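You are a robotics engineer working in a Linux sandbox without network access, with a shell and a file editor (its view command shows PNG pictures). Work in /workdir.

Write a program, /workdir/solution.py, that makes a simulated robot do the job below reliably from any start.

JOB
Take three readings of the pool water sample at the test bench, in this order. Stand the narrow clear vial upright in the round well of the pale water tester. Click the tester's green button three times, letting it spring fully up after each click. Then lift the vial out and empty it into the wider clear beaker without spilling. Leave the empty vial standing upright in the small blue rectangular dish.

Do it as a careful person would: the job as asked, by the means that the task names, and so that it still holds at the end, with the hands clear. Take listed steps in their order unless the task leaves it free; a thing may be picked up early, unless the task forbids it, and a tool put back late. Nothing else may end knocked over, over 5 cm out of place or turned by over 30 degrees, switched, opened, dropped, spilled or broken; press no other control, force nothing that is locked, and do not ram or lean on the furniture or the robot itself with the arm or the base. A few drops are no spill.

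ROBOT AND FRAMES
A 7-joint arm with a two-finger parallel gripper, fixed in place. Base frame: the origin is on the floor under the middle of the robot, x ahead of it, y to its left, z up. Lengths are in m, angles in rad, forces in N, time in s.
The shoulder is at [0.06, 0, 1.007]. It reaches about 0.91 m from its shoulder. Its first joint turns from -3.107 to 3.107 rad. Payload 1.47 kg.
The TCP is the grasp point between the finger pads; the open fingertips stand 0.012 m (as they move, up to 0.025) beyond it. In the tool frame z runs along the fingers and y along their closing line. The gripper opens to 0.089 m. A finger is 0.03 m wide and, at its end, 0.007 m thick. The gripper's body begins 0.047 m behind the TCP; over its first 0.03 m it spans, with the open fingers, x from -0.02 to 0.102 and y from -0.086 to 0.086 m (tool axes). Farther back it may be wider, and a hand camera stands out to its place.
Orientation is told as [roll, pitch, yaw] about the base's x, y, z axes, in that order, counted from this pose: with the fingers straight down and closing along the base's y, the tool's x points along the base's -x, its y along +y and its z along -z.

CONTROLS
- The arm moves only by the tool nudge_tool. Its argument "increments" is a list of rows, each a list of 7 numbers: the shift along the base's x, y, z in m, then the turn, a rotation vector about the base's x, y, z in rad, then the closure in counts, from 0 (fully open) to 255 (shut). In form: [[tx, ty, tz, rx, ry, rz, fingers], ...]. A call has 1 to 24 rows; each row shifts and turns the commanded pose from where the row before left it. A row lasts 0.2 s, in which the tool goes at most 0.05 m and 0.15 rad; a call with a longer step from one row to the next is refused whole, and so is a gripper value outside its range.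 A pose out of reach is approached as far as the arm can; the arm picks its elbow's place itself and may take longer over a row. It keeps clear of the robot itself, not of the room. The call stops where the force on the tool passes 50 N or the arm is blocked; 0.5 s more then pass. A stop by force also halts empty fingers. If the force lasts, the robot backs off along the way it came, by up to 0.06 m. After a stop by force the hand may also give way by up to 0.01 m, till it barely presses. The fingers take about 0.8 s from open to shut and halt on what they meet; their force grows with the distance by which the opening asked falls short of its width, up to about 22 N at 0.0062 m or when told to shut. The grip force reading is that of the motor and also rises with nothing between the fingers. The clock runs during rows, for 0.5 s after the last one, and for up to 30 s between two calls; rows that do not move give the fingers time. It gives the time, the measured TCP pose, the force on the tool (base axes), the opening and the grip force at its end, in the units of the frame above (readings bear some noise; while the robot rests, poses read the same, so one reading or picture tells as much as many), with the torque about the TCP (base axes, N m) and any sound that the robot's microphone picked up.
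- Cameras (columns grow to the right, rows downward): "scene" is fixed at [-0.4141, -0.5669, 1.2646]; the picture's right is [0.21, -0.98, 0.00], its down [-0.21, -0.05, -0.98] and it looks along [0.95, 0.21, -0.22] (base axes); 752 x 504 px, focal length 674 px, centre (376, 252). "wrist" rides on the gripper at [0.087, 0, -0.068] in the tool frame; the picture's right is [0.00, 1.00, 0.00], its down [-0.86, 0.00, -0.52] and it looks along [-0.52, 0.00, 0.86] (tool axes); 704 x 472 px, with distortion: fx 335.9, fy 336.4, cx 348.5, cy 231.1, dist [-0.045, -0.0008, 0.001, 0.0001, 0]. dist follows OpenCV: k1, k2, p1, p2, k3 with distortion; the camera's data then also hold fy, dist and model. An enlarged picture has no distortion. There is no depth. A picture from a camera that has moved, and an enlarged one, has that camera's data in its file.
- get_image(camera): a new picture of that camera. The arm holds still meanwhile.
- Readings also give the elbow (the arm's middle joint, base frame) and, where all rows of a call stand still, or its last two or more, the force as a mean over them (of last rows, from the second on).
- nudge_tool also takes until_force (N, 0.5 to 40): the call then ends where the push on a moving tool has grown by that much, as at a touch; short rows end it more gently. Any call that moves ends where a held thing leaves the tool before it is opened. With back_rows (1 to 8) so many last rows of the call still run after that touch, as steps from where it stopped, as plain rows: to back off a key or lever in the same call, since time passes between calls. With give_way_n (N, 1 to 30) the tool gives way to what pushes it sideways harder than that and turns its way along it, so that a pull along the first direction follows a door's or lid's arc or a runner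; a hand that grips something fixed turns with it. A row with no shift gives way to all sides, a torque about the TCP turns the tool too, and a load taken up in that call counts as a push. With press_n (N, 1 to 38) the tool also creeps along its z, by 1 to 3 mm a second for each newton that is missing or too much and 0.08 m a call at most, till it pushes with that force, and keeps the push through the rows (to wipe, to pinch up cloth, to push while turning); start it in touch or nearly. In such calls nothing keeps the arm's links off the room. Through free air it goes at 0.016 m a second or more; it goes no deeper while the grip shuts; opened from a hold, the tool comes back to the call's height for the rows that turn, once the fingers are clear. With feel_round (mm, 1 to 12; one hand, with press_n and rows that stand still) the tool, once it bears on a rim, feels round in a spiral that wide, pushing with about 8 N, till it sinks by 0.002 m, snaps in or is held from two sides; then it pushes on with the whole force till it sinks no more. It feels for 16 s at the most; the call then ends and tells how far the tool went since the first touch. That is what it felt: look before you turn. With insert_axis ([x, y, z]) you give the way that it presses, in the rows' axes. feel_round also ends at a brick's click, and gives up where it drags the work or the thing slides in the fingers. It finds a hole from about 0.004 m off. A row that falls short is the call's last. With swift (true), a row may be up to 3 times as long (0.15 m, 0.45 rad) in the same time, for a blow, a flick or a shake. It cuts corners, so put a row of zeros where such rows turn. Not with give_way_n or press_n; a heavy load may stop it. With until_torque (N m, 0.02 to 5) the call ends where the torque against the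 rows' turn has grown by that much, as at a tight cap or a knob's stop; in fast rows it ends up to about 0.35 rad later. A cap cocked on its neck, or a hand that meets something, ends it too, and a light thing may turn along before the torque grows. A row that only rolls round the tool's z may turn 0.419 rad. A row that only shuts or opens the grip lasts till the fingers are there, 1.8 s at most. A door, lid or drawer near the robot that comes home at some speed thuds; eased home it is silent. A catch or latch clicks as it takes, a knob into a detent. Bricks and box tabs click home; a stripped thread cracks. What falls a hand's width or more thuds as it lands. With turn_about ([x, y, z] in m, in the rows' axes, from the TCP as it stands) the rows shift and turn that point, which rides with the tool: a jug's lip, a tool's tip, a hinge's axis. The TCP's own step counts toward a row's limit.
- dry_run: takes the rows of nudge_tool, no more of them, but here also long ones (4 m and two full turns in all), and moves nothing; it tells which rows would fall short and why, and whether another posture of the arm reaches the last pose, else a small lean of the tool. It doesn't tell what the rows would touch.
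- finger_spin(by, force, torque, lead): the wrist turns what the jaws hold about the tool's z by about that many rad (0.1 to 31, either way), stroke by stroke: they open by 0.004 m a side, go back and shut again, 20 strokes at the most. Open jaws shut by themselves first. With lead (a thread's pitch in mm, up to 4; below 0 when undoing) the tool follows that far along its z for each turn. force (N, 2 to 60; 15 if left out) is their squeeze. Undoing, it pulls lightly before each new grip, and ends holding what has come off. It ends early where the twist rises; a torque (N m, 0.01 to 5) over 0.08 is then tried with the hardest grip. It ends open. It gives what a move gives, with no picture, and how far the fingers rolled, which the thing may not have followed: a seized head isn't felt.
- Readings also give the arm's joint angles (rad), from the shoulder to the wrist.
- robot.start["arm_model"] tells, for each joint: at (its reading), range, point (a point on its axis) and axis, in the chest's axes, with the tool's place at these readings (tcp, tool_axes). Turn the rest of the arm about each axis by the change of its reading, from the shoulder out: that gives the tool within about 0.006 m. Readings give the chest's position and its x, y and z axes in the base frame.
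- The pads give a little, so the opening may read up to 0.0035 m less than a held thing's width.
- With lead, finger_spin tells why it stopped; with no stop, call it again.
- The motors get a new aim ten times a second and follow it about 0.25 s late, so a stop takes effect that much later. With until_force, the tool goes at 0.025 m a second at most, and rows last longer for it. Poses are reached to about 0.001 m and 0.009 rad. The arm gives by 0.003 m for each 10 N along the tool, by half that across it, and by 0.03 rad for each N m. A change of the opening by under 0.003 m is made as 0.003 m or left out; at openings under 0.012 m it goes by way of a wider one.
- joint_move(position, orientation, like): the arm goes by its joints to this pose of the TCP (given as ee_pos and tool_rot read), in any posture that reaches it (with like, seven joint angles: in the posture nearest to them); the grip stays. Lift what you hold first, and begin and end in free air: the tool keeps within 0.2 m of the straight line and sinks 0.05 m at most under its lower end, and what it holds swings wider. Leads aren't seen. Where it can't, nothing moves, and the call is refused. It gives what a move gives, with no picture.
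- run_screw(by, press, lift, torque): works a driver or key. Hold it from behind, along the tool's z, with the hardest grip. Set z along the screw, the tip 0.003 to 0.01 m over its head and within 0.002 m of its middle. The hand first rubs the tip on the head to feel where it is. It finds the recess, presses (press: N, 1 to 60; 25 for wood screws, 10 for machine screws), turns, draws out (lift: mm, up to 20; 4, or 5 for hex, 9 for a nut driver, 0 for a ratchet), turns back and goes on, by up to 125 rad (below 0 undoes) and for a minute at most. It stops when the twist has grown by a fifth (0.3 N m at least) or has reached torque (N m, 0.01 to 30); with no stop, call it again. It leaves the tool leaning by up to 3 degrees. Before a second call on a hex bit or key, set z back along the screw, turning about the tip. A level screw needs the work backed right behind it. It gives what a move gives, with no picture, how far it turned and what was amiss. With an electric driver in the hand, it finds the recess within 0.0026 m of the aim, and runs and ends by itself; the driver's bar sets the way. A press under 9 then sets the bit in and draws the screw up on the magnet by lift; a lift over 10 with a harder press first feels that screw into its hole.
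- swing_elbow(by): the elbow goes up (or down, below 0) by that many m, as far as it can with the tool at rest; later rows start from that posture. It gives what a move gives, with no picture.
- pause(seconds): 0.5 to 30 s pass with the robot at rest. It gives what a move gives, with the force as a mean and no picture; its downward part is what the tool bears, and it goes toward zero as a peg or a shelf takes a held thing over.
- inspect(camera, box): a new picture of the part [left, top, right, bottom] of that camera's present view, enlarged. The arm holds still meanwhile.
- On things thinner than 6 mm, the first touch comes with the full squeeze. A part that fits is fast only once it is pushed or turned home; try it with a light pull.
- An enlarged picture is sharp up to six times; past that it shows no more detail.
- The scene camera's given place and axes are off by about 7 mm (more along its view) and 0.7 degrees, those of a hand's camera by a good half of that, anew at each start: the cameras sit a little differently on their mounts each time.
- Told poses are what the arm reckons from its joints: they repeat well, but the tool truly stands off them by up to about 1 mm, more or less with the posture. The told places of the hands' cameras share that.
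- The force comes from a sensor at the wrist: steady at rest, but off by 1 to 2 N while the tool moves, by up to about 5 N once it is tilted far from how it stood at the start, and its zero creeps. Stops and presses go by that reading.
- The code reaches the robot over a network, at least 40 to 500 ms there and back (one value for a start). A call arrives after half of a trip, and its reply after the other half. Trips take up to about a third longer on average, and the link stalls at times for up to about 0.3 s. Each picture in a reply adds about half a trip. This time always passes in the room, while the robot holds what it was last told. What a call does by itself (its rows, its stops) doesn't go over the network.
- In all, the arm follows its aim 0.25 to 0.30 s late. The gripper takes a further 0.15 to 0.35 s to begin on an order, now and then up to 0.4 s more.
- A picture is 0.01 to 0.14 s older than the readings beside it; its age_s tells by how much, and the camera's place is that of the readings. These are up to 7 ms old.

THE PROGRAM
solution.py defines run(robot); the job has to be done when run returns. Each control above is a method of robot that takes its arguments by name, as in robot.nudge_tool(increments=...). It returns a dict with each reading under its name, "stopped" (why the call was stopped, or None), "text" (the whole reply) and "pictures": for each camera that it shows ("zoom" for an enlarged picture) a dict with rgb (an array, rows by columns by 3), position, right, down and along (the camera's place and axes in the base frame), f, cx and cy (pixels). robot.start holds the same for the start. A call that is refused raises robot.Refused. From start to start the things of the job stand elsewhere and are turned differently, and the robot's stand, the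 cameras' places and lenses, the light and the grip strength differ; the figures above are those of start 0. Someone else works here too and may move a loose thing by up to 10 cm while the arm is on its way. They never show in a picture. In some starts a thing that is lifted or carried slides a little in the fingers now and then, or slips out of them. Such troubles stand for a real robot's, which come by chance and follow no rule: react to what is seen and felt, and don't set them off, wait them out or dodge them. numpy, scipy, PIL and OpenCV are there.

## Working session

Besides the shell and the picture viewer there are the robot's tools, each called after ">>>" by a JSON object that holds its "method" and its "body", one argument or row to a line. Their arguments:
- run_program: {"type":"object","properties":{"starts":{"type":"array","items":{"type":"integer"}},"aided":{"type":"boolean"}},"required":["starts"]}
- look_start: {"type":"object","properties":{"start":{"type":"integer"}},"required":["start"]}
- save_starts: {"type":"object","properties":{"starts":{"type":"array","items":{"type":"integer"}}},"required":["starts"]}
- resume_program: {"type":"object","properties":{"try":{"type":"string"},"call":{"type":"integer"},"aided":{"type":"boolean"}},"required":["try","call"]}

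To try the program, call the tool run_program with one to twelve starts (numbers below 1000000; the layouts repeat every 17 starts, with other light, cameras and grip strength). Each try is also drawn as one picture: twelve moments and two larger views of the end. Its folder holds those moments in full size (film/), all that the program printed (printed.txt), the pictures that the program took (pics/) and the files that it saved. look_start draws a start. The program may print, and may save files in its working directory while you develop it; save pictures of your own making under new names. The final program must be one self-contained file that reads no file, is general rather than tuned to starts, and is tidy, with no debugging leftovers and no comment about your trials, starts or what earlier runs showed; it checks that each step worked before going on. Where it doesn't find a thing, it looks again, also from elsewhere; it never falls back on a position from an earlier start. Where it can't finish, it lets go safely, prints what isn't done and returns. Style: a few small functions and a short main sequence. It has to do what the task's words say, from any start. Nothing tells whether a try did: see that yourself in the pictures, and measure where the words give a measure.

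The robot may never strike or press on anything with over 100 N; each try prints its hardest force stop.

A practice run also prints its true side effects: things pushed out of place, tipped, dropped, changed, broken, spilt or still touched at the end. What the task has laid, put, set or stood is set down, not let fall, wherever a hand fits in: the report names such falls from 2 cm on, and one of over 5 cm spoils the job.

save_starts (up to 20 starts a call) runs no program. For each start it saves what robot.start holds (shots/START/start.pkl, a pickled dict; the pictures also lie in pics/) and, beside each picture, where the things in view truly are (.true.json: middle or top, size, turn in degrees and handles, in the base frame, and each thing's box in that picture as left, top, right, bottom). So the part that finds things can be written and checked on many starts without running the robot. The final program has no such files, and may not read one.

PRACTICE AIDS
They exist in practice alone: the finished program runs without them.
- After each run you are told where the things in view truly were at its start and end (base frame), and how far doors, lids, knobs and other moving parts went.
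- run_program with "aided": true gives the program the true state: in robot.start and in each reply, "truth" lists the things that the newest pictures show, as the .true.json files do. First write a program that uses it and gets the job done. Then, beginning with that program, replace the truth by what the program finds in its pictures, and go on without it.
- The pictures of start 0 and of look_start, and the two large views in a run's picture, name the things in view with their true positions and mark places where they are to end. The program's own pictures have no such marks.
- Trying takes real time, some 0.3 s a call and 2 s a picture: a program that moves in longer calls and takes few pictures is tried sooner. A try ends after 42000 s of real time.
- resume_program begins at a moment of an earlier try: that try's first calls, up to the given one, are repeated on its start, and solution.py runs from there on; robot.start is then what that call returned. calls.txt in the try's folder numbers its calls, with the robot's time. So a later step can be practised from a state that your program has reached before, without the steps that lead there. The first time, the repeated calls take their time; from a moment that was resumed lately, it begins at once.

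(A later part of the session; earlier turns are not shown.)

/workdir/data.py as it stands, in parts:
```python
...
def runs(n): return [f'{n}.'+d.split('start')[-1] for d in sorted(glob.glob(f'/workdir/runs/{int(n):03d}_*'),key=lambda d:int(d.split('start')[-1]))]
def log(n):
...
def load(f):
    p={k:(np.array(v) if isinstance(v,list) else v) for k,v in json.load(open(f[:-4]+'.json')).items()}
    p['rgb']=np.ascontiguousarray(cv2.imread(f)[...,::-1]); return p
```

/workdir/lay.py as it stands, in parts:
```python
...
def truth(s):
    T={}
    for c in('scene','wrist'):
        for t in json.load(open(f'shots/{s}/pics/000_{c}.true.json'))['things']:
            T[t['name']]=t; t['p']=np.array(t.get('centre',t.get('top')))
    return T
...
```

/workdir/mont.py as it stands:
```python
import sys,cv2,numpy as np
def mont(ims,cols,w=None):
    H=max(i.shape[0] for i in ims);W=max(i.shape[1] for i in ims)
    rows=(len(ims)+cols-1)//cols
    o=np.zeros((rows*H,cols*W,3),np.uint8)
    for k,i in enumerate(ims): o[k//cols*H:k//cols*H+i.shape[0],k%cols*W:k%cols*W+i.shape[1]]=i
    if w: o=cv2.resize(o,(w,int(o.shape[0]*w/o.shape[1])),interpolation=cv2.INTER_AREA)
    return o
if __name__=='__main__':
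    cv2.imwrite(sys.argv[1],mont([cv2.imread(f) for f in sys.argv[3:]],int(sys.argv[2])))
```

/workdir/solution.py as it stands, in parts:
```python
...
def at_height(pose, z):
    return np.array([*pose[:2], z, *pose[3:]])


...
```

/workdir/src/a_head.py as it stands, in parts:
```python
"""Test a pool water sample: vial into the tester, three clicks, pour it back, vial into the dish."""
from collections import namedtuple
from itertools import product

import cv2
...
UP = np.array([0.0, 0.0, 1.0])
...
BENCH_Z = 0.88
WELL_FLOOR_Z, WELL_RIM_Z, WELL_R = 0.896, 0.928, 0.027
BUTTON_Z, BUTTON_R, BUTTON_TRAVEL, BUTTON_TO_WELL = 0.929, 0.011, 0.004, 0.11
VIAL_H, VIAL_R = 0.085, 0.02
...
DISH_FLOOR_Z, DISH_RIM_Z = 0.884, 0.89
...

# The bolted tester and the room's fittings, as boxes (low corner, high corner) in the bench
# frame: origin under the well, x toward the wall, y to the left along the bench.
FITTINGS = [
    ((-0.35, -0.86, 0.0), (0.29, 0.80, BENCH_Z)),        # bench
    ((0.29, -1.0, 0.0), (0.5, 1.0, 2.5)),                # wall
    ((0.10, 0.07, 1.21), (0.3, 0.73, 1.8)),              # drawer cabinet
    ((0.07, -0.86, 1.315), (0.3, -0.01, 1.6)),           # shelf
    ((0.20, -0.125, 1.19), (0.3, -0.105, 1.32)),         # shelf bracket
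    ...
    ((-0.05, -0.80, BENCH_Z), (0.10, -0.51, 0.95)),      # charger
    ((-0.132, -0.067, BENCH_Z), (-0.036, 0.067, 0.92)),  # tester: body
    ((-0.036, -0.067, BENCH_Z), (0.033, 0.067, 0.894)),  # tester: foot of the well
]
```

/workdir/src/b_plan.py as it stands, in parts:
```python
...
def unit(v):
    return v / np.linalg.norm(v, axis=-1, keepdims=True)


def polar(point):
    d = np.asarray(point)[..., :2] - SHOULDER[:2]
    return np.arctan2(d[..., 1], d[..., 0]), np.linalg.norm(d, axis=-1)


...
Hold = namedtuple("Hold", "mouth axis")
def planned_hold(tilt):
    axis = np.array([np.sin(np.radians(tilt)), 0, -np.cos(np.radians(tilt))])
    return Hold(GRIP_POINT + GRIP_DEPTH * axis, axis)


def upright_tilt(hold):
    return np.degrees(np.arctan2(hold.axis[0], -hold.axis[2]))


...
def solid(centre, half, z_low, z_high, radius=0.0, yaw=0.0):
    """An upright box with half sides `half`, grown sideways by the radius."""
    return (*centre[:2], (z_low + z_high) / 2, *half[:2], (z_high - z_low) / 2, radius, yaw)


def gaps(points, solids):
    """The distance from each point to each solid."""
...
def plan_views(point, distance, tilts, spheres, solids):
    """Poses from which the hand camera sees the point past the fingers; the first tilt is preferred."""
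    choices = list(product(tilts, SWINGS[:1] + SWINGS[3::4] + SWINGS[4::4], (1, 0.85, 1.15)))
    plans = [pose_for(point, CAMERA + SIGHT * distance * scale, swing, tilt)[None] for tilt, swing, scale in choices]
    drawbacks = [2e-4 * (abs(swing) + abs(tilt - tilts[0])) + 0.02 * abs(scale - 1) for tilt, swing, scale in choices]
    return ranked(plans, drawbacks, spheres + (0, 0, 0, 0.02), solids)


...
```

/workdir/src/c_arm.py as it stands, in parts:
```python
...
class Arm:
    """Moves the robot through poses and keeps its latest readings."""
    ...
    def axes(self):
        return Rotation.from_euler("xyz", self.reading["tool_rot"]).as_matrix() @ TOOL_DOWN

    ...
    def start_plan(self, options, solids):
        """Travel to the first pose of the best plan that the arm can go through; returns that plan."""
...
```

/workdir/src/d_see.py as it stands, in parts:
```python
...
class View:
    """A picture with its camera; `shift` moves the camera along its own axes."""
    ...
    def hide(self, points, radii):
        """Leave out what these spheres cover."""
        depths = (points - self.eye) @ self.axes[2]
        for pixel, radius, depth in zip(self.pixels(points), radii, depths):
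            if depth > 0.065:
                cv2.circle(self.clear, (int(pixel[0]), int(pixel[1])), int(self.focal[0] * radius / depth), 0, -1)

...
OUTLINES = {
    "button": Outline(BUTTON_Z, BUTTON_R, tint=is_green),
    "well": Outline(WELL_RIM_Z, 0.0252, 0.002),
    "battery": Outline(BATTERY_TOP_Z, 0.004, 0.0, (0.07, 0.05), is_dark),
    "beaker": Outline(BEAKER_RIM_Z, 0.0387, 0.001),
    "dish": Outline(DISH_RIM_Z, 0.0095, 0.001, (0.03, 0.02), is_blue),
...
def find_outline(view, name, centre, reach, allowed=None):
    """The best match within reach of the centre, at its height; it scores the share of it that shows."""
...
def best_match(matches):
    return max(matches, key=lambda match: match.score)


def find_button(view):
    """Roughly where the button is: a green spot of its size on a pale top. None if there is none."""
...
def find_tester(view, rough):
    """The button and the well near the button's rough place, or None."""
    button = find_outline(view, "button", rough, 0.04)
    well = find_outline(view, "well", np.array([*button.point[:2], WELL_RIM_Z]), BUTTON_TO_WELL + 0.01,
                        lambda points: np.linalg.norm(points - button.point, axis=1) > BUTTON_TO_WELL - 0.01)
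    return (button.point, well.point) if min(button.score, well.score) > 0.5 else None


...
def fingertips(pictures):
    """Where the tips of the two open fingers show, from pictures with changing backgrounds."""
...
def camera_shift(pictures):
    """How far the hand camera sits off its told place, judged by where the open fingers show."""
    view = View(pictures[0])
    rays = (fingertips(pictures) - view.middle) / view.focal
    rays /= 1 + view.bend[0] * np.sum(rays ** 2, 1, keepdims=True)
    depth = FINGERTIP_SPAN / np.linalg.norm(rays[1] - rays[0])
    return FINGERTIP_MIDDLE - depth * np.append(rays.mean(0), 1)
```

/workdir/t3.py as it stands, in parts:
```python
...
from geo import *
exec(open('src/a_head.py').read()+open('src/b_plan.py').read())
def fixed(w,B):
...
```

```bash
cd /workdir && cat src/c_arm.py && cat src/d_see.py
```

```text
# ---------------------------------------------------------------- driving the arm

class Trouble(Exception):
    """A step did not work."""


class Arm:
    """Moves the robot through poses and keeps its latest readings."""

    def __init__(self, robot):
        self.robot, self.reading, self.closure = robot, robot.start, 0
        self.pose = self.hold = None

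    @property
    def tcp(self):
        return np.array(self.reading["ee_pos"])

    @property
    def axes(self):
        return Rotation.from_euler("xyz", self.reading["tool_rot"]).as_matrix() @ TOOL_DOWN

    @property
    def spheres(self):
        return loaded_spheres(self.hold) if self.hold else hand_spheres(max(self.reading["opening"], 0))

    @property
    def gripping(self):
        return self.closure == 255 and abs(self.reading["opening"] - 2 * VIAL_R) < 0.005

    def nudge(self, rows, **options):
        self.reading = self.robot.nudge_tool(increments=np.asarray(rows, float).tolist(), **options)
        return self.reading["stopped"]

    def rows_to(self, poses):
        points = np.vstack([self.tcp, poses[:, :3]])
        turns = Rotation.from_matrix(np.concatenate([[self.axes], axes_of(poses)]))
        return np.column_stack([np.diff(points, axis=0), (turns[1:] * turns[:-1].inv()).as_rotvec(),
                                np.full(len(poses), self.closure)])

    def can_follow(self, route):
        rows = self.rows_to(paced(route, count=24))
        return "would fall short" not in self.robot.dry_run(increments=rows.tolist())["text"]

    def follow(self, route, pace=1.0, **options):
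        """Go along the waypoints; returns why the arm stopped early, if it did."""
        poses = paced(route, pace)
        count = int(np.ceil(len(poses) / 24))
        for part in np.array_split(poses, count):
            stopped = self.nudge(self.rows_to(part), **options)
            off = np.linalg.norm(part[:, :3] - self.tcp, axis=1)
            off += 0.1 * np.linalg.norm(axes_of(part) - self.axes, axis=(1, 2))
            if stopped or off[-1] > 0.012:
                self.pose = np.array([*self.tcp, *part[np.argmin(off), 3:]])
                return stopped or "the pose was not reached"
        self.pose = poses[-1]
        return None

    def move(self, *route, pace=1.0):
        stopped = self.follow([self.pose, *route], pace)
        if stopped:
            raise Trouble(f"the arm stopped: {stopped}")

    def start_plan(self, options, solids):
        """Travel to the first pose of the best plan that the arm can go through; returns that plan."""
        for _, plan in options[:10]:
            for route in plan_routes(self.pose, plan[0], self.spheres, solids)[:12:3]:
                if self.can_follow([*route, *plan[1:]]):
                    self.move(*route[1:])
                    return plan
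        raise Trouble("there is no clear way for the arm")

    def take_posture(self, pose):
        """Go to the pose by the joints, with the elbow up and the wrist unwound."""
        swing = np.radians(pose[3])
        like = [polar(pose)[0], 0, 0, 1.8, np.clip(swing * 1.5, -0.9, 0.9), 0.8, np.clip(-swing * 2, -2, 2)]
        self.reading = self.robot.joint_move(
            position=pose[:3].tolist(), like=[float(angle) for angle in like],
            orientation=Rotation.from_matrix(axes_of(pose) @ TOOL_DOWN).as_euler("xyz").tolist())
        self.pose = pose

    def grip(self, opening):
        self.closure = round(255 * (1 - opening / OPEN))
        self.nudge([[0, 0, 0, 0, 0, 0, self.closure]] * 3)
        return self.reading["opening"]


def paced(route, pace=1.0, count=None):
    """One pose per row along the waypoints, easing in and out."""
    poses = through(*route)
    steps = np.diff(poses, axis=0)
    turned = abs(steps[:, 3] + np.degrees(np.diff(polar(poses)[0]))) + np.hypot(steps[:, 4], steps[:, 5])
    cost = np.maximum(np.linalg.norm(steps[:, :3], axis=1) / 0.028, turned / 5)
    done = np.concatenate([[0], np.cumsum(cost + 1e-9)])
    share = np.linspace(0, 1, 1 + (count or int(done[-1] / pace) + 3))[1:]
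    aims = done[-1] * share ** 2 * (3 - 2 * share)
    return np.column_stack([np.interp(aims, done, column) for column in poses.T])


# ---------------------------------------------------------------- seeing

class View:
    """A picture with its camera; `shift` moves the camera along its own axes."""

    def __init__(self, picture, shift=(0, 0, 0)):
        self.rgb = np.asarray(picture["rgb"], np.float32)
        self.axes = np.array([picture["right"], picture["down"], picture["along"]])
        self.eye = np.asarray(picture["position"]) + np.asarray(shift) @ self.axes
        self.focal = np.array([picture["f"], picture.get("fy", picture["f"])])
        self.middle = np.array([picture["cx"], picture["cy"]]) - 0.5
        self.bend = picture.get("dist", (0, 0))[:2]
        self.clear = np.ones(self.rgb.shape[:2], np.float32)

    def pixels(self, points):
        """Where the points show in the picture; far outside it where they do not."""
        local = (points - self.eye) @ self.axes.T
        flat = local[..., :2] / np.maximum(local[..., 2:], 1e-3)
        r2 = np.minimum(np.sum(flat ** 2, -1, keepdims=True), 4)
        return flat * (1 + self.bend[0] * r2 + self.bend[1] * r2 ** 2) * self.focal + self.middle

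    def hide(self, points, radii):
        """Leave out what these spheres cover."""
        depths = (points - self.eye) @ self.axes[2]
        for pixel, radius, depth in zip(self.pixels(points), radii, depths):
            if depth > 0.065:
                cv2.circle(self.clear, (int(pixel[0]), int(pixel[1])), int(self.focal[0] * radius / depth), 0, -1)

    def plan(self, centre, half, step):
        """The picture laid out on the level plane round the centre, and where that is in sight."""
        ticks = np.arange(-round(half / step), round(half / step) + 1) * step
        grid = np.stack([*np.meshgrid(ticks, ticks), np.zeros((len(ticks),) * 2)], -1) + centre
        at = self.pixels(grid).astype(np.float32)
        rgb = cv2.remap(self.rgb, at, None, cv2.INTER_LINEAR, borderMode=cv2.BORDER_REPLICATE)
        return grid, rgb, cv2.erode(cv2.remap(self.clear, at, None, cv2.INTER_NEAREST), None)


def edge_field(rgb):
    """The direction of the edges as a doubled angle, of length 1 where they stand out of the grain."""
    smooth = cv2.GaussianBlur(rgb, (0, 0), 0.8)
    gx, gy = cv2.Scharr(smooth, -1, 1, 0), cv2.Scharr(smooth, -1, 0, 1)
    xx, yy, xy = (cv2.GaussianBlur(part.sum(2), (0, 0), 0.6) for part in (gx * gx, gy * gy, gx * gy))
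    strength = xx + yy + 4 * np.percentile(xx + yy, 40) + 1500
    return (xx - yy) / strength, 2 * xy / strength


def is_green(rgb):
    return rgb[..., 1] > 1.2 * np.maximum(rgb[..., 0], rgb[..., 2]) + 5


def is_blue(rgb):
    return rgb[..., 2] > 1.15 * rgb[..., 0] + 2


def is_lit(rgb):
    return rgb[..., 0] > 40


def is_dark(rgb):
    return rgb[..., 0] < 105


# A level rim at height z: a circle, or a box of half sides `half` grown by the radius, round a tint.
Outline = namedtuple("Outline", "z radius wall half tint", defaults=(0.0, (0, 0), None))
Match = namedtuple("Match", "score point yaw")
OUTLINES = {
    "button": Outline(BUTTON_Z, BUTTON_R, tint=is_green),
    "well": Outline(WELL_RIM_Z, 0.0252, 0.002),
    "battery": Outline(BATTERY_TOP_Z, 0.004, 0.0, (0.07, 0.05), is_dark),
    "beaker": Outline(BEAKER_RIM_Z, 0.0387, 0.001),
    "dish": Outline(DISH_RIM_Z, 0.0095, 0.001, (0.03, 0.02), is_blue),
    "vial": Outline(BENCH_Z + VIAL_H, 0.0194, 0.0012, tint=is_lit),
    "bore": Outline(BENCH_Z, 0.0186),
}


def outline_kernel(outline, yaw, step):
    """Weights along the outline, and the doubled angle of its normal there."""
    size = int((np.hypot(*outline.half) + outline.radius + outline.wall) / step) + 4
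    x, y = np.meshgrid(*[np.arange(-size, size + 1) * step] * 2)
    sides = abs(np.stack([x * np.cos(yaw) + y * np.sin(yaw), y * np.cos(yaw) - x * np.sin(yaw)], -1))
    gap = np.linalg.norm(np.maximum(sides - outline.half, 0), axis=2) - outline.radius
    weight = np.exp(-((abs(gap) - outline.wall / 2) / max(0.0006, step)) ** 2)
    return weight / weight.sum(), 2 * np.arctan2(*np.gradient(gap))


def find_outline(view, name, centre, reach, allowed=None):
    """The best match within reach of the centre, at its height; it scores the share of it that shows."""
    outline = OUTLINES[name]
    step = np.clip(np.linalg.norm(view.eye - centre) / view.focal[0], 0.0003, 0.001)
    step = max(step, reach / (130 if any(outline.half) else 280))
    grid, rgb, seen = view.plan(centre, reach + outline.radius + np.hypot(*outline.half) + 0.005, step)
    cos, sin = edge_field(rgb) * seen
    yaws = np.radians(np.arange(0, 180, 5)) if any(outline.half) else [0]
    fits = []
    for yaw in yaws:
        weight, angle = outline_kernel(outline, yaw, step)
        fit = cv2.filter2D(cos, -1, weight * np.cos(angle)) + cv2.filter2D(sin, -1, weight * np.sin(angle))
        fits.append(fit / np.maximum(cv2.filter2D(seen, -1, weight), 0.8))
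    score = np.max(fits, 0) * (np.linalg.norm(grid - centre, axis=2) <= reach)
    if outline.tint:
        size = int(1.3 * (outline.radius + outline.half[1]) / step) | 1
        score *= cv2.blur(outline.tint(rgb) * seen, (size, size)) > 0.3
    if allowed:
        likely = score > 0.3
        score[likely] *= allowed(grid[likely])
    row, column = np.unravel_index(np.argmax(score), score.shape)
    near = np.linalg.norm(grid - grid[row, column], axis=2) < 0.003
    point = np.average(grid[near], 0, np.maximum(score[near] - 0.85 * score[row, column], 1e-9))
    return Match(score[row, column], point, yaws[np.argmax([fit[row, column] for fit in fits])])


def best_match(matches):
    return max(matches, key=lambda match: match.score)


def find_button(view):
    """Roughly where the button is: a green spot of its size on a pale top. None if there is none."""
    green = is_green(cv2.GaussianBlur(view.rgb, (0, 0), 1)).astype(np.uint8)
    _, labels, stats, middles = cv2.connectedComponentsWithStats(green)
    found = [Match(0.9 * np.median(view.rgb.min(2)), None, 0)]
    for label in 1 + np.flatnonzero(stats[1:, cv2.CC_STAT_AREA] > 15):
        ray = np.append((middles[label] - view.middle) / view.focal, 1) @ view.axes
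        depth = (BUTTON_Z - view.eye[2]) / min(ray[2], -1e-3)
        point = view.eye + depth * ray
        width = stats[label, 2:4].max() * depth / view.focal[0]
        if 0.3 < polar(point)[1] < 0.95 and 1.3 < width / BUTTON_R < 3:
            spot = (labels == label).astype(np.uint8)
            around = cv2.dilate(spot, None, iterations=5) > cv2.dilate(spot, None, iterations=2)
            found.append(Match(np.percentile(view.rgb[around].min(1), 30), point, 0))
    return best_match(found).point


def find_tester(view, rough):
    """The button and the well near the button's rough place, or None."""
    button = find_outline(view, "button", rough, 0.04)
    well = find_outline(view, "well", np.array([*button.point[:2], WELL_RIM_Z]), BUTTON_TO_WELL + 0.01,
                        lambda points: np.linalg.norm(points - button.point, axis=1) > BUTTON_TO_WELL - 0.01)
    return (button.point, well.point) if min(button.score, well.score) > 0.5 else None


def find_held_vial(view, mouth):
    """The rim of an upright held vial near the given place, and a circle of its bore lower down."""
    rim = best_match(find_outline(view, "vial", mouth + rise * UP, 0.014) for rise in np.arange(-0.018, 0.008, 0.001))
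    bore = best_match(find_outline(view, "bore", rim.point - depth * UP, 0.4 * depth)
                      for depth in np.arange(0.04, VIAL_H, 0.003))
    return rim, bore


def fingertips(pictures):
    """Where the tips of the two open fingers show, from pictures with changing backgrounds."""
    grey = np.percentile([np.asarray(p["rgb"], np.float32).mean(2) for p in pictures], 70, axis=0)
    tips = []
    for left in (120, 410):
        part = grey[250:390, left:left + 170]
        dark = part < (np.percentile(part, 10) + np.median(part[:25])) / 2
        _, labels, stats, _ = cv2.connectedComponentsWithStats(dark.astype(np.uint8))
        rows, columns = np.nonzero(labels == 1 + np.argmax(stats[1:, cv2.CC_STAT_AREA]))
        tips.append((columns[:600].mean() + left, rows[:600].mean() + 250))
    return np.array(tips)


def camera_shift(pictures):
    """How far the hand camera sits off its told place, judged by where the open fingers show."""
    view = View(pictures[0])
    rays = (fingertips(pictures) - view.middle) / view.focal
    rays /= 1 + view.bend[0] * np.sum(rays ** 2, 1, keepdims=True)
    depth = FINGERTIP_SPAN / np.linalg.norm(rays[1] - rays[0])
    return FINGERTIP_MIDDLE - depth * np.append(rays.mean(0), 1)
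```

```bash
cd /workdir && cat src/x_aided.py && cat src/z_rec.py && cat data.py show.py t5.py t8.py
```

```text
def run(robot):
    arm=Arm(robot); T={}
    def upd(r):
        for t in r.get('truth',[]): T[t['name']]=dict(t,p=np.array(t.get('centre',t.get('top'))))
        return r
    def shot(tag): robot.tag=tag; upd(robot.get_image(camera='wrist')); robot.tag=''
    def scene(tag,P,m=.13):
        p=robot.start['pictures']['scene'];d=P-p['position'];z=d@p['along'];x=d@p['right']/z*p['f']+376;y=d@p['down']/z*p['f']+252;h=m/z*p['f']
        robot.tag=tag
        try: upd(robot.inspect(camera='scene',box=[max(x-h*1.5,0),max(y-h,0),min(x+h*1.5,752),min(y+h,504)]))
        except robot.Refused as e: print(e)
        robot.tag=''
    upd(robot.start)
    W=T["water tester's well"];w=W['p']*[1,1,0];a=np.radians(W['yaw']+90);B=Rotation.from_euler('z',a).as_matrix()
    S=[solid(w+B@(lo+hi)/2,(hi-lo)/2,lo[2],hi[2],0,a) for lo,hi in np.array(FITTINGS)]+[solid(w-.11*B[:,0],(0,0),.88,BUTTON_Z,BUTTON_R)]
    def sol(*skip):
        o=list(S)
        if 'well' not in skip: o.append(solid(w,(0,0),.88,WELL_RIM_Z,WELL_R))
        if 'beaker' not in skip: o.append(solid(T['pool sample beaker']['p'],(0,0),.88,.97,.042))
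        if 'vial' not in skip: o.append(solid(T['sample vial']['p'],(0,0),.88,T['sample vial']['foot_top_z'][1],.02))
        b=T.get('golf trolley battery')
        if b: o+= [solid(b['p'],(.075,.055),.88,.957,0,np.radians(b['yaw'])),solid(b['p'],(.055,.01),.88,1.01,0,np.radians(b['yaw']))]
        return o
    arm.take_posture(np.array([*from_polar(polar(w)[0],.36),1.22,0,25,0])); shot('home')
    E=hand_spheres(OPEN)
    for q,d in [((-.05,0),.3),((-.15,-.22),.42),((.12,-.22),.42),((.12,.22),.42),((-.15,.22),.42)]:
        arm.travel(plan_view(w+B@[*q,.88],d,E,sol()),E,sol()); shot('survey')
    def best(point,sp,solids,tilts,pref):
        o=[(plan_visit(point,planned_hold(t)[0],t,sp,solids),t) for t in tilts]
        return max(o,key=lambda r:r[0][0]-2e-4*abs(r[1]-pref))
    A=hand_spheres(AJAR)
    def take(pose):
        arm.travel(at_height(pose,pose[2]+.06),A,sol()); shot('hover vial')
        pose=plan_visit((*T['sample vial']['p'][:2],T['sample vial']['foot_top_z'][1]),planned_hold(pose[4])[0],pose[4],A,sol('vial','well'))[2]; arm.move(at_height(pose,pose[2]+.06))
        arm.grip(AJAR); arm.move(pose,pace=.4); shot('round vial'); print('grip',arm.grip(0),arm.reading['grip_force'])
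        arm.move(at_height(pose,pose[2]+.06),pace=.4); shot('held')
    def put(point,hold,tilt,skip):
        H=np.vstack([hand_spheres(.04),vial_spheres(hold)])
        _,m,pose=plan_visit(point,hold[0],tilt,A,sol('vial',skip)); print('put',m,pose)
        arm.travel(at_height(pose,pose[2]+.06),H,sol('vial')); shot('held over '+skip)
        arm.move(at_height(pose,pose[2]+.045))
        print(arm.follow([arm.pose,at_height(pose,pose[2]-.012)],.15,until_force=4),'depth',arm.tcp-pose[:3],arm.reading['force']); shot('set')
        arm.grip(AJAR); arm.move(at_height(pose,pose[2]+.06),pace=.4); shot('above '+skip); print(T['sample vial']['p'],T['sample vial']['tilt'])
    v=T['sample vial']['p']
    opts=[]
    for t in (30,40,45,50,55,60):
        h=planned_hold(t);p1=plan_visit((*v[:2],.965),h[0],t,A,sol('vial'));p2=plan_visit((*w[:2],.98),h[0],t,A,sol('vial','well'))
        opts.append((p1[0]+p2[0]-2e-4*abs(t-40),t,p1[2]))
    _,tilt,pose=max(opts,key=lambda o:o[0]); print('take',pose)
    take(pose); put((*w[:2],.98),planned_hold(tilt),tilt,'well')
    arm.grip(0); Z=hand_spheres(0)
    b=w-.11*B[:,0]+BUTTON_Z*UP
    o=[plan_visit(b+.03*UP,np.array([-.013,0,.025]),t,Z,sol()) for t in (15,25,35)]
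    _,m,pose=max(o,key=lambda r:r[0]-2e-4*r[2][4]); print('button',m,pose)
    arm.travel(pose,Z,sol()); shot('button')
    z0=pose[2]-.03
    arm.move(at_height(pose,z0+.003))
    for k in range(3):
        arm.follow([arm.pose,at_height(pose,z0-.012)],.1,until_force=12); print('click %.4f'%(arm.tcp[2]-z0),arm.reading['force'],arm.reading.get('heard'),[t.get('now') for t in arm.reading['truth'] if t['name']=='test button'],end=' ')
        arm.move(at_height(pose,z0+.008)); print(arm.reading.get('heard'))
    arm.move(pose); arm.grip(AJAR)
    opts=[]
    for t in (45,50,55,60):
        h=planned_hold(t);p1=plan_visit((*w[:2],.98),h[0],t,A,sol('vial','well'));p2=plan_visit((*T['reagent dish']['p'][:2],.968),h[0],t,A,sol('vial'));p3=plan_pours(T['pool sample beaker']['p'],h,t,sol('vial','beaker'))[0]
        opts.append((p1[0]+p2[0]+p3[0]-2e-4*abs(t-48),t,p1[2]))
    _,tilt,pose=max(opts,key=lambda o:o[0]); print('take',pose); take(pose)
    hold=planned_hold(tilt);H=np.vstack([hand_spheres(.04),vial_spheres(hold)]);bk=T['pool sample beaker']['p']
    _,m,poses=plan_pours(bk,hold,tilt,sol('vial','beaker'))[0]; print('pour',m,poses[0],margins(poses,H,sol('vial')).min())
    arm.travel(poses[0],H,sol('vial')); shot('pour0'); print(arm.can_follow(poses),arm.reading['joint angles'])
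    for i,j in((0,10),(10,34)):
        arm.move(*poses[i:j],pace=.5); shot('pour'); print(arm.reading['joint angles'],arm.reading['force'])
    robot.pause(seconds=2)
    arm.move(*poses[::-1]); print(arm.reading['joint angles']); shot('held')
    d=T['reagent dish']['p'];az,ra=polar(d)
    pose=plan_visit(d+.165*UP,hold[0]+.075*np.cross(hold[1],[0,1,0]),tilt,H,sol('vial'))[2]; arm.travel(pose,H,sol('vial')); shot('held dishview')
    put((*T['reagent dish']['p'][:2],DISH_FLOOR_Z+VIAL_H),hold,tilt,'dish')


_run = run
class _Rec:
    def __init__(s, robot):
        s._r=robot; s.start=robot.start; s.Refused=robot.Refused; s.log=[]; s.tag=''
    def __getattr__(s, name):
        def call(**kw):
            import sys
            f=sys._getframe(1); st=[]
            while f and len(st)<7: st.append(f.f_code.co_name); f=f.f_back
            e=dict(n=len(s.log)+1,call=name,kw=kw,tag=s.tag,stack=st); s.log.append(e)
            r=getattr(s._r,name)(**kw)
            e['r']={k:v for k,v in r.items() if k!='pictures'}
            return r
        return call
def run(robot):
    import pickle
    np.set_printoptions(precision=4,suppress=True,linewidth=200)
    r=_Rec(robot)
    import contextlib,traceback
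    try:
        with open('out.txt','w') as f, contextlib.redirect_stdout(f): _run(r)
    except Exception: print(traceback.format_exc()[-330:])
    finally: pickle.dump(r.log,open('log.pkl','wb'))
import pickle,glob,cv2,json,numpy as np
def rundir(n):
    n=str(n).split('.'); return sorted(glob.glob(f'/workdir/runs/{int(n[0]):03d}_start'+(n[1] if len(n)>1 else '*')))[0]
def runs(n): return [f'{n}.'+d.split('start')[-1] for d in sorted(glob.glob(f'/workdir/runs/{int(n):03d}_*'),key=lambda d:int(d.split('start')[-1]))]
def log(n):
    d=rundir(n); L=pickle.load(open(d+'/log.pkl','rb'))
    fs=sorted((f for f in glob.glob(d+'/pics/*.png') if '/000_' not in f),key=lambda f:int(f.split('/')[-1].split('_')[0])); k=0; last=None; T={}
    for e in L:
        r=e.get('r',{})
        if 'ee_pos' in r: last=r
        for t in r.get('truth',[]): T[t['name']]=dict(t,p=np.array(t.get('centre',t.get('top'))))
        e['T']=dict(T); e['last']=last
        e['lab']=f"{e['n']} {e['call'][:3]} {e['kw'].get('camera','')} {e['tag']} {' '.join(e['stack'][1:4])}"
        if e['call'] in('get_image','inspect') and r: e['file']=fs[k]; k+=1
    return L
def load(f):
    p={k:(np.array(v) if isinstance(v,list) else v) for k,v in json.load(open(f[:-4]+'.json')).items()}
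    p['rgb']=np.ascontiguousarray(cv2.imread(f)[...,::-1]); return p
import sys,cv2,re
from mont import mont
from data import *
ims=[]
for n in sys.argv[1].split(','):
  for e in log(n):
    if 'file' in e and re.search(sys.argv[2],e['lab']):
        im=cv2.imread(e['file']); s=float(sys.argv[4]) if len(sys.argv)>4 else .55; im=cv2.resize(im,None,fx=s,fy=s,interpolation=cv2.INTER_AREA); cv2.putText(im,n+':'+e['lab'],(3,14),0,.45,(0,255,255)); ims.append(im)
cv2.imwrite('v/a.png',mont(ims,int(sys.argv[3])));print(len(ims))
from data import *
import time
exec(''.join(open(f'src/{f}.py').read() for f in('a_head','b_plan','d_see')))
np.set_printoptions(precision=2,suppress=True,linewidth=200)
def view(e,sh,hide=True):
    V=View(load(e['file']),sh); r=e['last']; R=Rotation.from_euler('xyz',r['tool_rot']).as_matrix()@TOOL_DOWN
    if hide: s=hand_spheres(r['opening']); V.hide(r['ee_pos']+s[:,:3]@R.T,s[:,3])
    return V
if __name__=='__main__':
  E={}
  for n in runs(5)+runs(6):
    L=log(n); sh=camera_shift([load(e['file']) for e in L if e['tag']=='survey'])
    for e in L:
        if 'file' not in e: continue
        T=e['T'];v=T['sample vial'];jobs=[]
        if e['tag'] in('hover vial','round vial','above well','above dish') and e['last']['opening']>.05: jobs=[(e['tag'],(*v['p'][:2],v['foot_top_z'][1]),np.arange(.018,.0212,.0004))]
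        if e['n']==5: jobs=[('well',(*T["water tester's well"]['p'][:2],.93),np.arange(.023,.029,.0005)),('button',(*T['test button']['p'][:2],.929),np.arange(.008,.013,.0005))]
        if e['tag']=='pour' and e['call']=='get_image' and v['tilt']<50: jobs=[('beaker',(*T['pool sample beaker']['p'][:2],.97),np.arange(.035,.04,.0005))]
        for k,c,rs in jobs:
            V=view(e,sh,False);c=np.array(c);o=[find_outline(V,c,.008,r) for r in rs];i=np.argmax([a[0] for a in o])
            E.setdefault(k,[]).append([*(V.axes[:2]@(o[i][1]-c)*1e3),rs[i]*1e3,o[i][0],np.linalg.norm(V.eye-c)])
  for k,v in E.items(): print(k,np.mean(v,0),np.std(v,0),np.min(v,0)[3])
from t5 import *
from lay import truth
bad=0
for d in sorted(glob.glob('shots/*')):
    s=int(d[6:]);b=truth(s)['test button']['p']
    for c in('scene','wrist'):
        p=find_button(View(load(f'{d}/pics/000_{c}.png')))
        if p is None or np.linalg.norm(p-b)>.07: print(s,c,None if p is None else np.linalg.norm(p-b).round(2),end='; ')
print()
for n in runs(5)+runs(6):
    L=log(n); S=[e for e in L if e['tag']=='survey']; sh=camera_shift([load(e['file']) for e in S]); print(n,end=' ')
    W=S[-1]['T']["water tester's well"];w=W['p']*[1,1,0];B=Rotation.from_euler('z',W['yaw']+90,True).as_matrix();bt=S[-1]['T']['golf trolley battery']
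    M=[find_outline(view(e,sh),'battery',w+B@[*q,.955],.32) for e,q in zip(S,[(-.05,0),(-.15,-.22),(.12,-.22),(.12,.22),(-.15,.22)])]
    m=best_match(M);print('bat %.2f'%m.score,((m.point-bt['p'])[:2]*1e3).round(),round((np.degrees(m.yaw)-bt['yaw']+90)%180-90),'F %.2f'%max(x.score for x in M if np.linalg.norm(x.point-bt['p'])>.08),end=' ')
    for e in L:
        if 'held' in e['tag'] and 'dishv' not in e['tag']:
            v=e['T']['sample vial'];r=e['last'];V=view(e,sh,False)
            rim,bore=find_held_vial(V,v['p']+.0425*UP);ax=unit(rim.point-bore.point);er=(rim.point-ax*.0425-v['p'])*1e3
            print('| %.2f %.2f d%2.0f t%.0f/%d e%.1f,%.0f'%(rim.score,bore.score,(rim.point-bore.point)[2]*1e3,np.degrees(np.arccos(ax[2])),v['tilt'],np.hypot(*er[:2]),er[2]),end=' ')
    print()
```

View /workdir/start0/pics/000_scene.png

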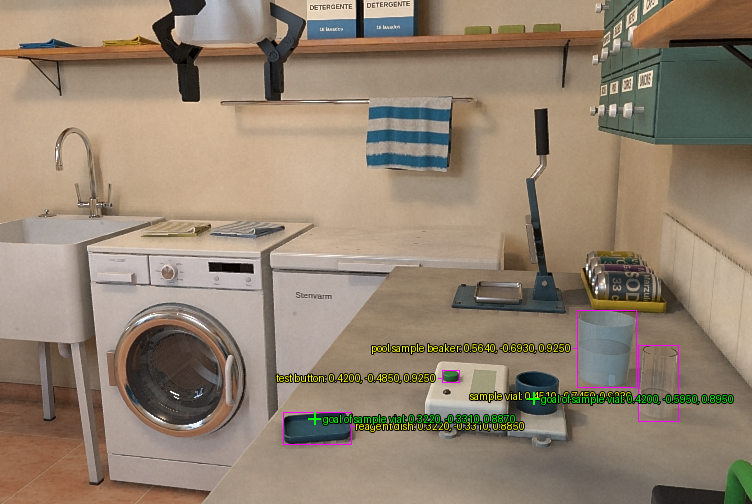

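```bash
cd /workdir && python show.py 6.10 'home|survey|hover|round|held|set|above|pour|button' 4 .5 && cat lay.py && python - <<'E'
from lay import truth
import numpy as np
for s in range(17):
    T=truth(s); W=T["water tester's well"]; w=W['p'][:2]; a=np.radians(W['yaw']+90); B=np.array([[np.cos(a),np.sin(a)],[-np.sin(a),np.cos(a)]])
    o=f"{s:2d} well r{np.hypot(*(w-[.06,0])):.2f} az{np.degrees(np.arctan2(w[1],w[0]-.06)):4.0f} yaw{np.degrees(a):4.0f} sh{(B@([.06,0]-w)).round(2)}"
    for k in ('sample vial','pool sample beaker','reagent dish','golf trolley battery'):
        if k in T: p=T[k]['p'][:2]; o+=f" {k.split()[-1][:4]} {(B@(p-w)).round(2)} r{np.hypot(*(p-[.06,0])):.2f}"
    print(o)
print(T.keys())
E
```

```text
24
import pickle,json,sys,numpy as np
np.set_printoptions(precision=3,suppress=True,linewidth=200)
def truth(s):
    T={}
    for c in('scene','wrist'):
        for t in json.load(open(f'shots/{s}/pics/000_{c}.true.json'))['things']:
            T[t['name']]=t; t['p']=np.array(t.get('centre',t.get('top')))
    return T
if __name__=='__main__':
  for s in range(17):
    T=truth(s); w=T["water tester's well"]['p'][:2]; b=T['test button']['p'][:2]
    a=np.radians(T["water tester's well"]['yaw']+90); u=np.array([np.cos(a),np.sin(a)]); v=np.array([-u[1],u[0]]); B=np.array([u,v])
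    sh=np.array([.06,0])
    d=pickle.load(open(f'shots/{s}/start.pkl','rb'))
    print(s,'sh',B@(sh-w),'tcp',B@(np.array(d['ee_pos'][:2])-w),'well r %.2f'%np.linalg.norm(w-sh),*[f"{n[-5:]} {B@(T[n]['p'][:2]-w)} r={np.linalg.norm(T[n]['p'][:2]-sh):.2f}" for n in('sample vial','pool sample beaker','reagent dish')])
    if s==10:
        for n,t in T.items(): print('     ',n,B@(t['p'][:2]-w),t['p'][2],[ (B@(np.array(h[:2])-w),h[2]) for h in t.get('handles',[])][:1])
 0 well r0.70 az -59 yaw 270 sh[-0.59 -0.36] vial [0.15 0.03] r0.84 beak [0.1  0.14] r0.86 dish [-0.26 -0.1 ] r0.42
 1 well r0.55 az -47 yaw -45 sh[-0.55  0.02] vial [0.12 0.06] r0.68 beak [0.07 0.3 ] r0.68 dish [ 0.08 -0.35] r0.73
 2 well r0.60 az  46 yaw  45 sh[-0.6  -0.01] vial [-0.28  0.06] r0.33 beak [0.03 0.15] r0.65 dish [-0.24 -0.14] r0.38
 3 well r0.60 az  46 yaw  45 sh[-0.6  -0.01] vial [-0.03  0.24] r0.63 beak [0.07 0.38] r0.78 dish [ 0.18 -0.21] r0.81
 4 well r0.63 az  28 yaw  45 sh[-0.6   0.19] vial [-0.25  0.32] r0.38 beak [0.17 0.12] r0.77 dish [-0.29  0.04] r0.35
 5 well r0.64 az  64 yaw  45 sh[-0.6  -0.21] vial [0.12 0.19] r0.82 beak [ 0.1  -0.01] r0.74 dish [ 0.23 -0.17] r0.83
 6 well r0.84 az -72 yaw 270 sh[-0.8  -0.26] vial [-0.2   0.24] r0.78 beak [-0.22  0.34] r0.83 dish [-0.28  0.  ] r0.58
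 7 well r0.67 az -11 yaw -45 sh[-0.55 -0.38] vial [-0.22  0.31] r0.77 beak [-0.18  0.08] r0.59 dish [-0.2  -0.13] r0.44
 8 well r0.61 az  79 yaw  90 sh[-0.6   0.12] vial [-0.05  0.19] r0.55 beak [0.18 0.11] r0.77 dish [-0.21 -0.28] r0.56
 9 well r0.73 az  18 yaw  45 sh[-0.65  0.34] vial [-0.23  0.08] r0.50 beak [-0.19  0.18] r0.49 dish [-0.23 -0.29] r0.75
10 well r0.65 az  14 yaw  45 sh[-0.55  0.34] vial [0.18 0.12] r0.76 beak [0.11 0.35] r0.66 dish [ 0.08 -0.2 ] r0.83
11 well r0.55 az  13 yaw   0 sh[-0.53 -0.12] vial [-0.03  0.23] r0.61 beak [0.12 0.11] r0.70 dish [-0.18  0.01] r0.37
12 well r0.70 az  67 yaw  45 sh[-0.65 -0.26] vial [-0.05  0.19] r0.75 beak [0.05 0.26] r0.88 dish [ 0.08 -0.01] r0.78
13 well r0.63 az -61 yaw -45 sh[-0.6   0.17] vial [0.08 0.35] r0.70 beak [0.21 0.09] r0.82 dish [-0.01 -0.39] r0.82
14 well r0.60 az  46 yaw  45 sh[-0.6  -0.01] vial [-0.14  0.31] r0.56 beak [0.12 0.24] r0.77 dish [-0.05 -0.16] r0.58
15 well r0.62 az  31 yaw   0 sh[-0.53 -0.32] vial [-0.17 -0.06] r0.45 beak [-0.24  0.21] r0.61 dish [-0.28 -0.14] r0.31
16 well r0.77 az  69 yaw  45 sh[-0.7  -0.31] vial [-0.26  0.01] r0.55 beak [-0.13  0.22] r0.78 dish [-0.22 -0.11] r0.52
dict_keys(['sample vial', "water tester's well", 'test button', 'pool sample beaker', 'reagent dish'])
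```

View /workdir/v/a.png

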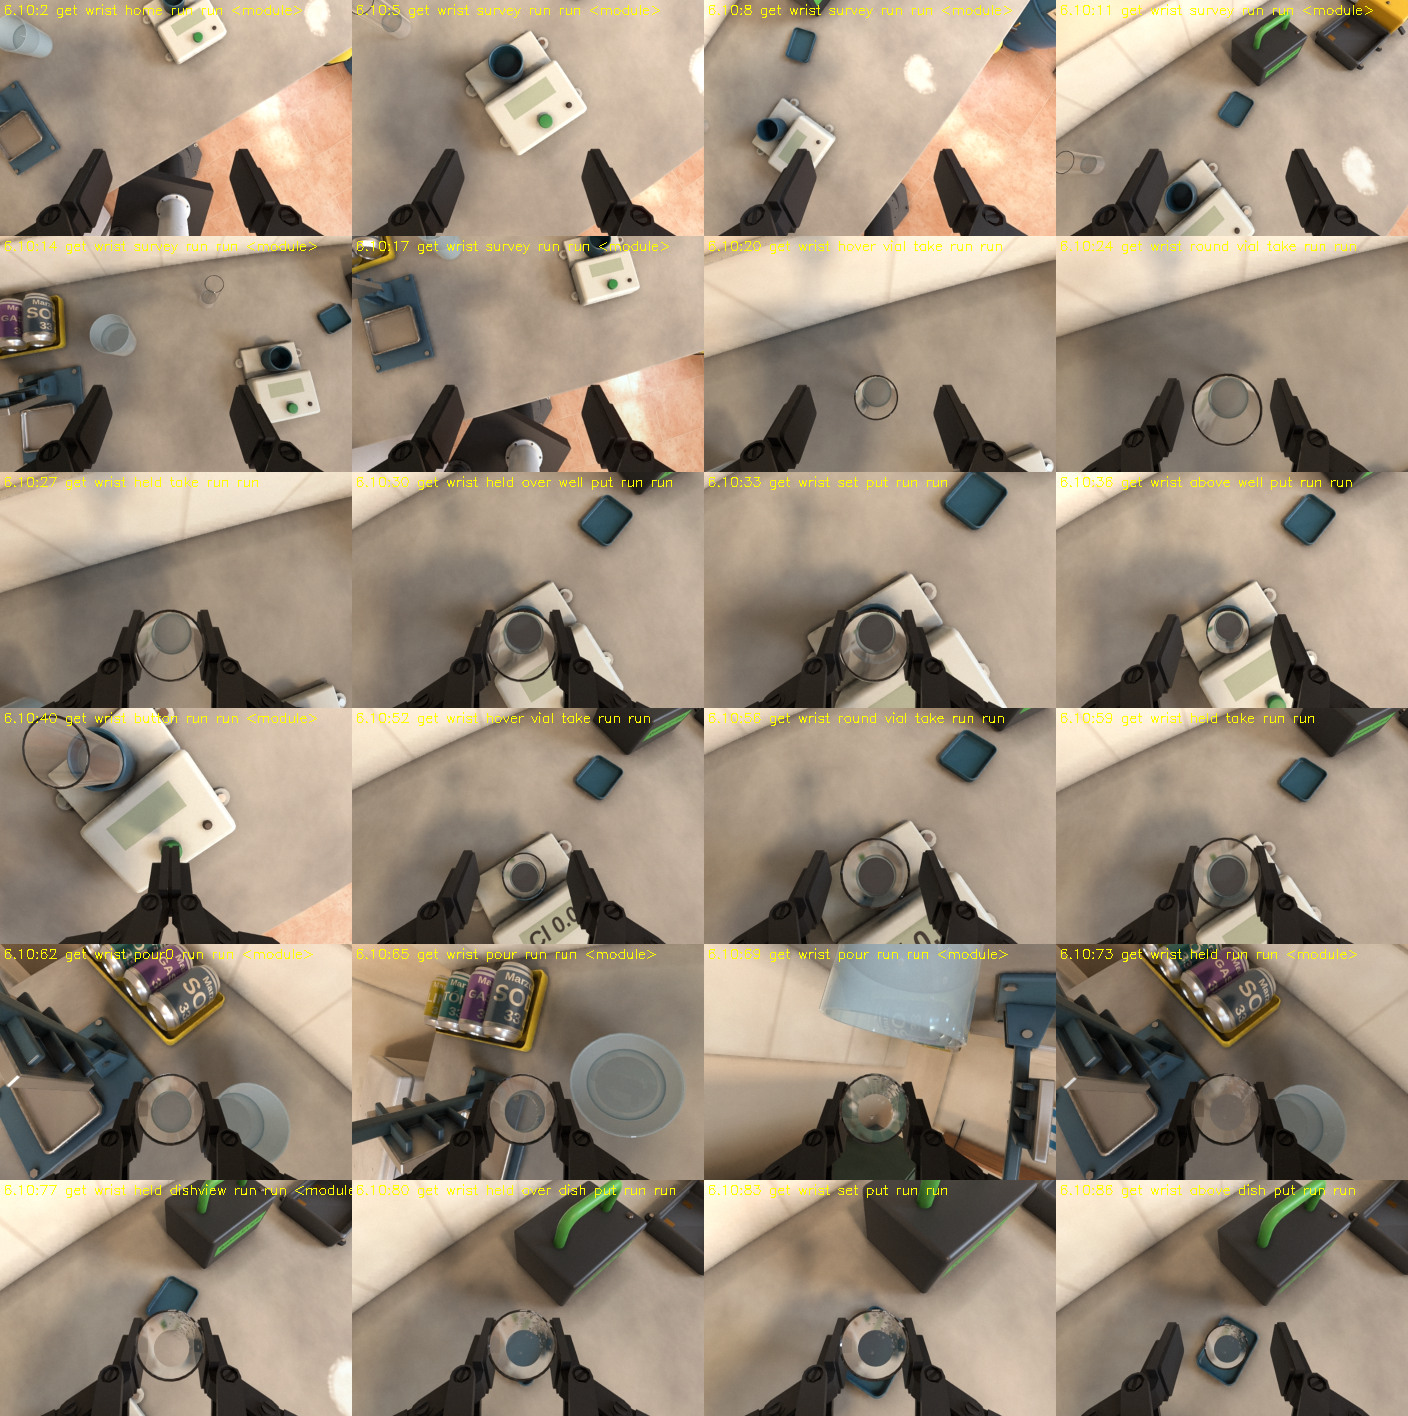

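```bash
cd /workdir && python - <<'E'
import re
p='src/a_head.py'; s=open(p).read()
s=s.replace("from collections import namedtuple\n","from collections import namedtuple\nfrom copy import copy\n")
s=s.replace('''# The bolted tester and the room's fittings, as boxes''','''# The room's fittings and the bolted tester, as boxes''')
s=s.replace('''    ((-0.132, -0.067, BENCH_Z), (-0.036, 0.067, 0.92)),  # tester: body
    ((-0.036, -0.067, BENCH_Z), (0.033, 0.067, 0.894)),  # tester: foot of the well
]''',''']
TESTER = [
    ((-0.132, -0.067, BENCH_Z), (-0.036, 0.067, 0.92)),      # body
    ((-0.036, -0.067, BENCH_Z), (0.033, 0.067, 0.894)),      # foot of the well
    ((-0.121, -0.011, BENCH_Z), (-0.099, 0.011, BUTTON_Z)),  # button
]''')
open(p,'w').write(s)

p='src/d_see.py'; s=open(p).read()
s=s.replace('''    """A picture with its camera; `shift` moves the camera along its own axes."""

    def __init__(self, picture, shift=(0, 0, 0)):''','''    """A picture with its camera."""

    def __init__(self, picture):''').replace('''np.asarray(picture["position"]) + np.asarray(shift) @ self.axes''','''np.array(picture["position"])''')
a=s.index('def find_tester'); b=s.index('def fingertips')
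s=s[:a]+'''def find_tester(view):
    """The matches of the button and the well by name; none unless both show."""
    rough = find_button(view)
    if rough is None:
        return {}
    button = find_outline(view, "button", rough, 0.04)
    well = find_outline(view, "well", at_height(button.point, WELL_RIM_Z), BUTTON_TO_WELL + 0.01,
                        lambda points: np.linalg.norm(points - button.point, axis=1) > BUTTON_TO_WELL - 0.01)
    return {"button": button, "well": well} if min(button.score, well.score) > 0.5 else {}


def find_hold(view, tcp, axes, hold):
    """How the vial sits in the fingers, judged from its rim and bore, and whether water shows in it."""
    frame = np.column_stack([np.cross((0, 1, 0), hold.axis), (0, 1, 0), hold.axis])
    view = copy(view)
    view.eye, view.axes = ((view.eye - tcp) @ axes - hold.mouth) @ frame, view.axes @ axes @ frame
    view.clear = np.ones_like(view.clear)
    rim = best_match(find_outline(view, "vial", rise * UP, 0.014) for rise in np.arange(-0.024, 0.008, 0.001))
    if rim.score < 0.5:
        return hold, False
    bore = best_match(find_outline(view, "bore", rim.point - depth * UP, 0.4 * depth)
                      for depth in np.arange(VIAL_H, 0.035, -0.003))
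    mouth = (hold.mouth + frame @ rim.point) * (1, 0, 1)
    axis = unit(frame @ (rim.point - bore.point) * (1, 0, 1)) if bore.score > 0.55 else hold.axis
    return Hold(mouth, axis), bore.score > 0.75 and rim.point[2] - bore.point[2] < VIAL_H - 0.012


'''+s[b:]
s=s.replace("def fingertips(pictures):","def fingertips(views):").replace("from pictures with changing","from views with changing").replace('''[np.asarray(p["rgb"], np.float32).mean(2) for p in pictures]''','''[view.rgb.mean(2) for view in views]''')
s=s.replace("def camera_shift(pictures):","def camera_shift(views):").replace("view = View(pictures[0])","view = views[0]").replace("fingertips(pictures)","fingertips(views)")
open(p,'w').write(s)

p='src/b_plan.py'; s=open(p).read()
s=s.replace('''def polar(point):''','''def at_height(points, z):
    return points * np.array([1, 1, 0]) + z * UP


def polar(point):''',1)
open(p,'w').write(s)
E
cat > src/e_bench.py <<'E'


# ---------------------------------------------------------------- knowing the bench

class Bench:
    """Where the things stand, kept up to date with the hand camera."""

    def __init__(self, arm):
        self.arm, self.found, self.shift = arm, {}, np.zeros(3)

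    @property
    def yaw(self):
        x, y, _ = self.found["well"].point - self.found["button"].point
        return np.arctan2(y, x)

    def at(self, x, y):
        """The point of the bench top with these bench coordinates."""
        return at_height(self.found["well"].point, BENCH_Z) + Rotation.from_euler("z", self.yaw).apply((x, y, 0))

    def solids(self, *without):
        """What the arm has to keep clear of, the bench first."""
        boxes = np.array(FITTINGS if "tester" in without else FITTINGS + TESTER)
        solids = [solid(self.at(*(low + high)[:2] / 2), (high - low) / 2, low[2], high[2], yaw=self.yaw)
                  for low, high in boxes]
        for name in self.found.keys() - without:
            _, point, yaw = self.found[name]
            solids += [solid(point, half, BENCH_Z, point[2] + rise, radius, yaw)
                       for half, radius, rise in BODIES.get(name, [])]
        return solids

    def room(self, points, *without):
        """How far the bench under each point is from anything that stands on it; 0 off the bench."""
        gap = gaps(at_height(points, BENCH_Z), self.solids(*without))
        return gap[:, 1:].min(1) * (gap[:, 0] < 0.001)

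    def look(self):
        view = View(self.arm.robot.get_image(camera="wrist")["pictures"]["wrist"])
        view.eye += self.shift @ view.axes
        spheres = self.arm.spheres
        view.hide(self.arm.tcp + spheres[:, :3] @ self.arm.axes.T, spheres[:, 3])
        return view

    def look_at(self, point, distance):
        arm = self.arm
        tilts = [upright_tilt(arm.hold)] if arm.hold else [25, 35, 45, 55, 65]
        arm.start_plan(plan_views(point, distance, tilts, arm.spheres, self.solids()), self.solids())
        return self.look()

    def match(self, view, name, centre, reach):
        """The best match of a loose thing at a place where it can stand."""
        needed = OUTLINES[name].radius + OUTLINES[name].half[1] - 0.006
        matches = [find_outline(view, name, centre, reach, lambda points: self.room(points, name) > needed)]
        if name == "vial":
            matches.append(find_outline(view, name, at_height(self.found["well"].point, MOUTH_Z["well"]), 0.008))
        return best_match(matches)
E
cat >> src/a_head.py <<'E'

# The other things as upright solids round their rims: half sides, radius, height over the rim.
BODIES = {
    "well": [((0, 0), 0.027, 0)],
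    "vial": [((0, 0), VIAL_R, 0)],
    "beaker": [((0, 0), 0.042, 0)],
    "battery": [((0.075, 0.055), 0, 0.002), ((0.055, 0.01), 0, 0.055)],
}
MOUTH_Z = {"well": WELL_FLOOR_Z + VIAL_H, "dish": DISH_FLOOR_Z + VIAL_H}
E
cat > t9.py <<'E'
from data import *
import time,sys
exec(''.join(open(f'src/{f}.py').read() for f in('a_head','b_plan','c_arm','d_see','e_bench')))
np.set_printoptions(precision=2,suppress=True,linewidth=200)
NM={'vial':'sample vial','beaker':'pool sample beaker','dish':'reagent dish','battery':'golf trolley battery','well':"water tester's well",'button':'test button'}
class R:
    start=None
    def get_image(s,camera): return {'pictures':{'wrist':load(s.file)}}
def setup(L):
    r=R(); arm=Arm(r); B=Bench(arm)
    def view(e):
        r.file=e['file']; arm.reading=e['last']; arm.hold=None
        if abs(e['last']['opening']-.04)<.004:
            arm.hold=planned_hold(view.tilt)
        else: view.tilt=np.degrees(np.arccos(-arm.axes[2,2]))
        return B.look()
    S=[e for e in L if e['tag']=='survey']
    B.shift=camera_shift([view(e) for e in S]); B.found=find_tester(view(S[0]))
    return arm,B,view,S
if __name__=='__main__':
  for n in runs(5)+runs(6):
    L=log(n); arm,B,view,S=setup(L); T=S[-1]['T']
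    print(n,*['%s %.2f %.1f'%(k,m.score,np.linalg.norm((m.point-T[NM[k]]['p'])[:2])*1e3) for k,m in B.found.items()],end=' ')
    V=[view(e) for e in S]; A=[(-.05,0),(-.15,-.22),(.12,-.22),(.12,.22),(-.15,.22)]; t=time.process_time()
    for k in('battery','beaker','dish','vial'):
        M=[B.match(v,k,at_height(B.at(*a),OUTLINES[k].z),.3) for v,a in zip(V,A)]; m=best_match(M); B.found[k]=m
        p=T[NM[k]]['p']; need=OUTLINES[k].radius+OUTLINES[k].half[1]-.006
        F=max(find_outline(v,k,at_height(B.at(*a),OUTLINES[k].z),.3,lambda q:(B.room(q,k)>need)&(np.linalg.norm((q-p)[:,:2],axis=1)>.08)).score for v,a in zip(V,A))
        N=max([x.score for x in M if np.linalg.norm((x.point-p)[:2])>.01]+[0])
        print('| %s %.2f e%.0f N%.2f F%.2f'%(k[:4],m.score,np.linalg.norm((m.point-p)[:2])*1e3,N,F),end=' ')
    print('%.0fs'%((time.process_time()-t)/2))
E
python t9.py
```

```text
5.1 Traceback (most recent call last):
  File "/workdir/t9.py", line 26, in <module>
    M=[B.match(v,k,at_height(B.at(*a),OUTLINES[k].z),.3) for v,a in zip(V,A)]; m=best_match(M); B.found[k]=m
                             ~~~~^^^^
  File "<string>", line 557, in at
KeyError: 'well'
```

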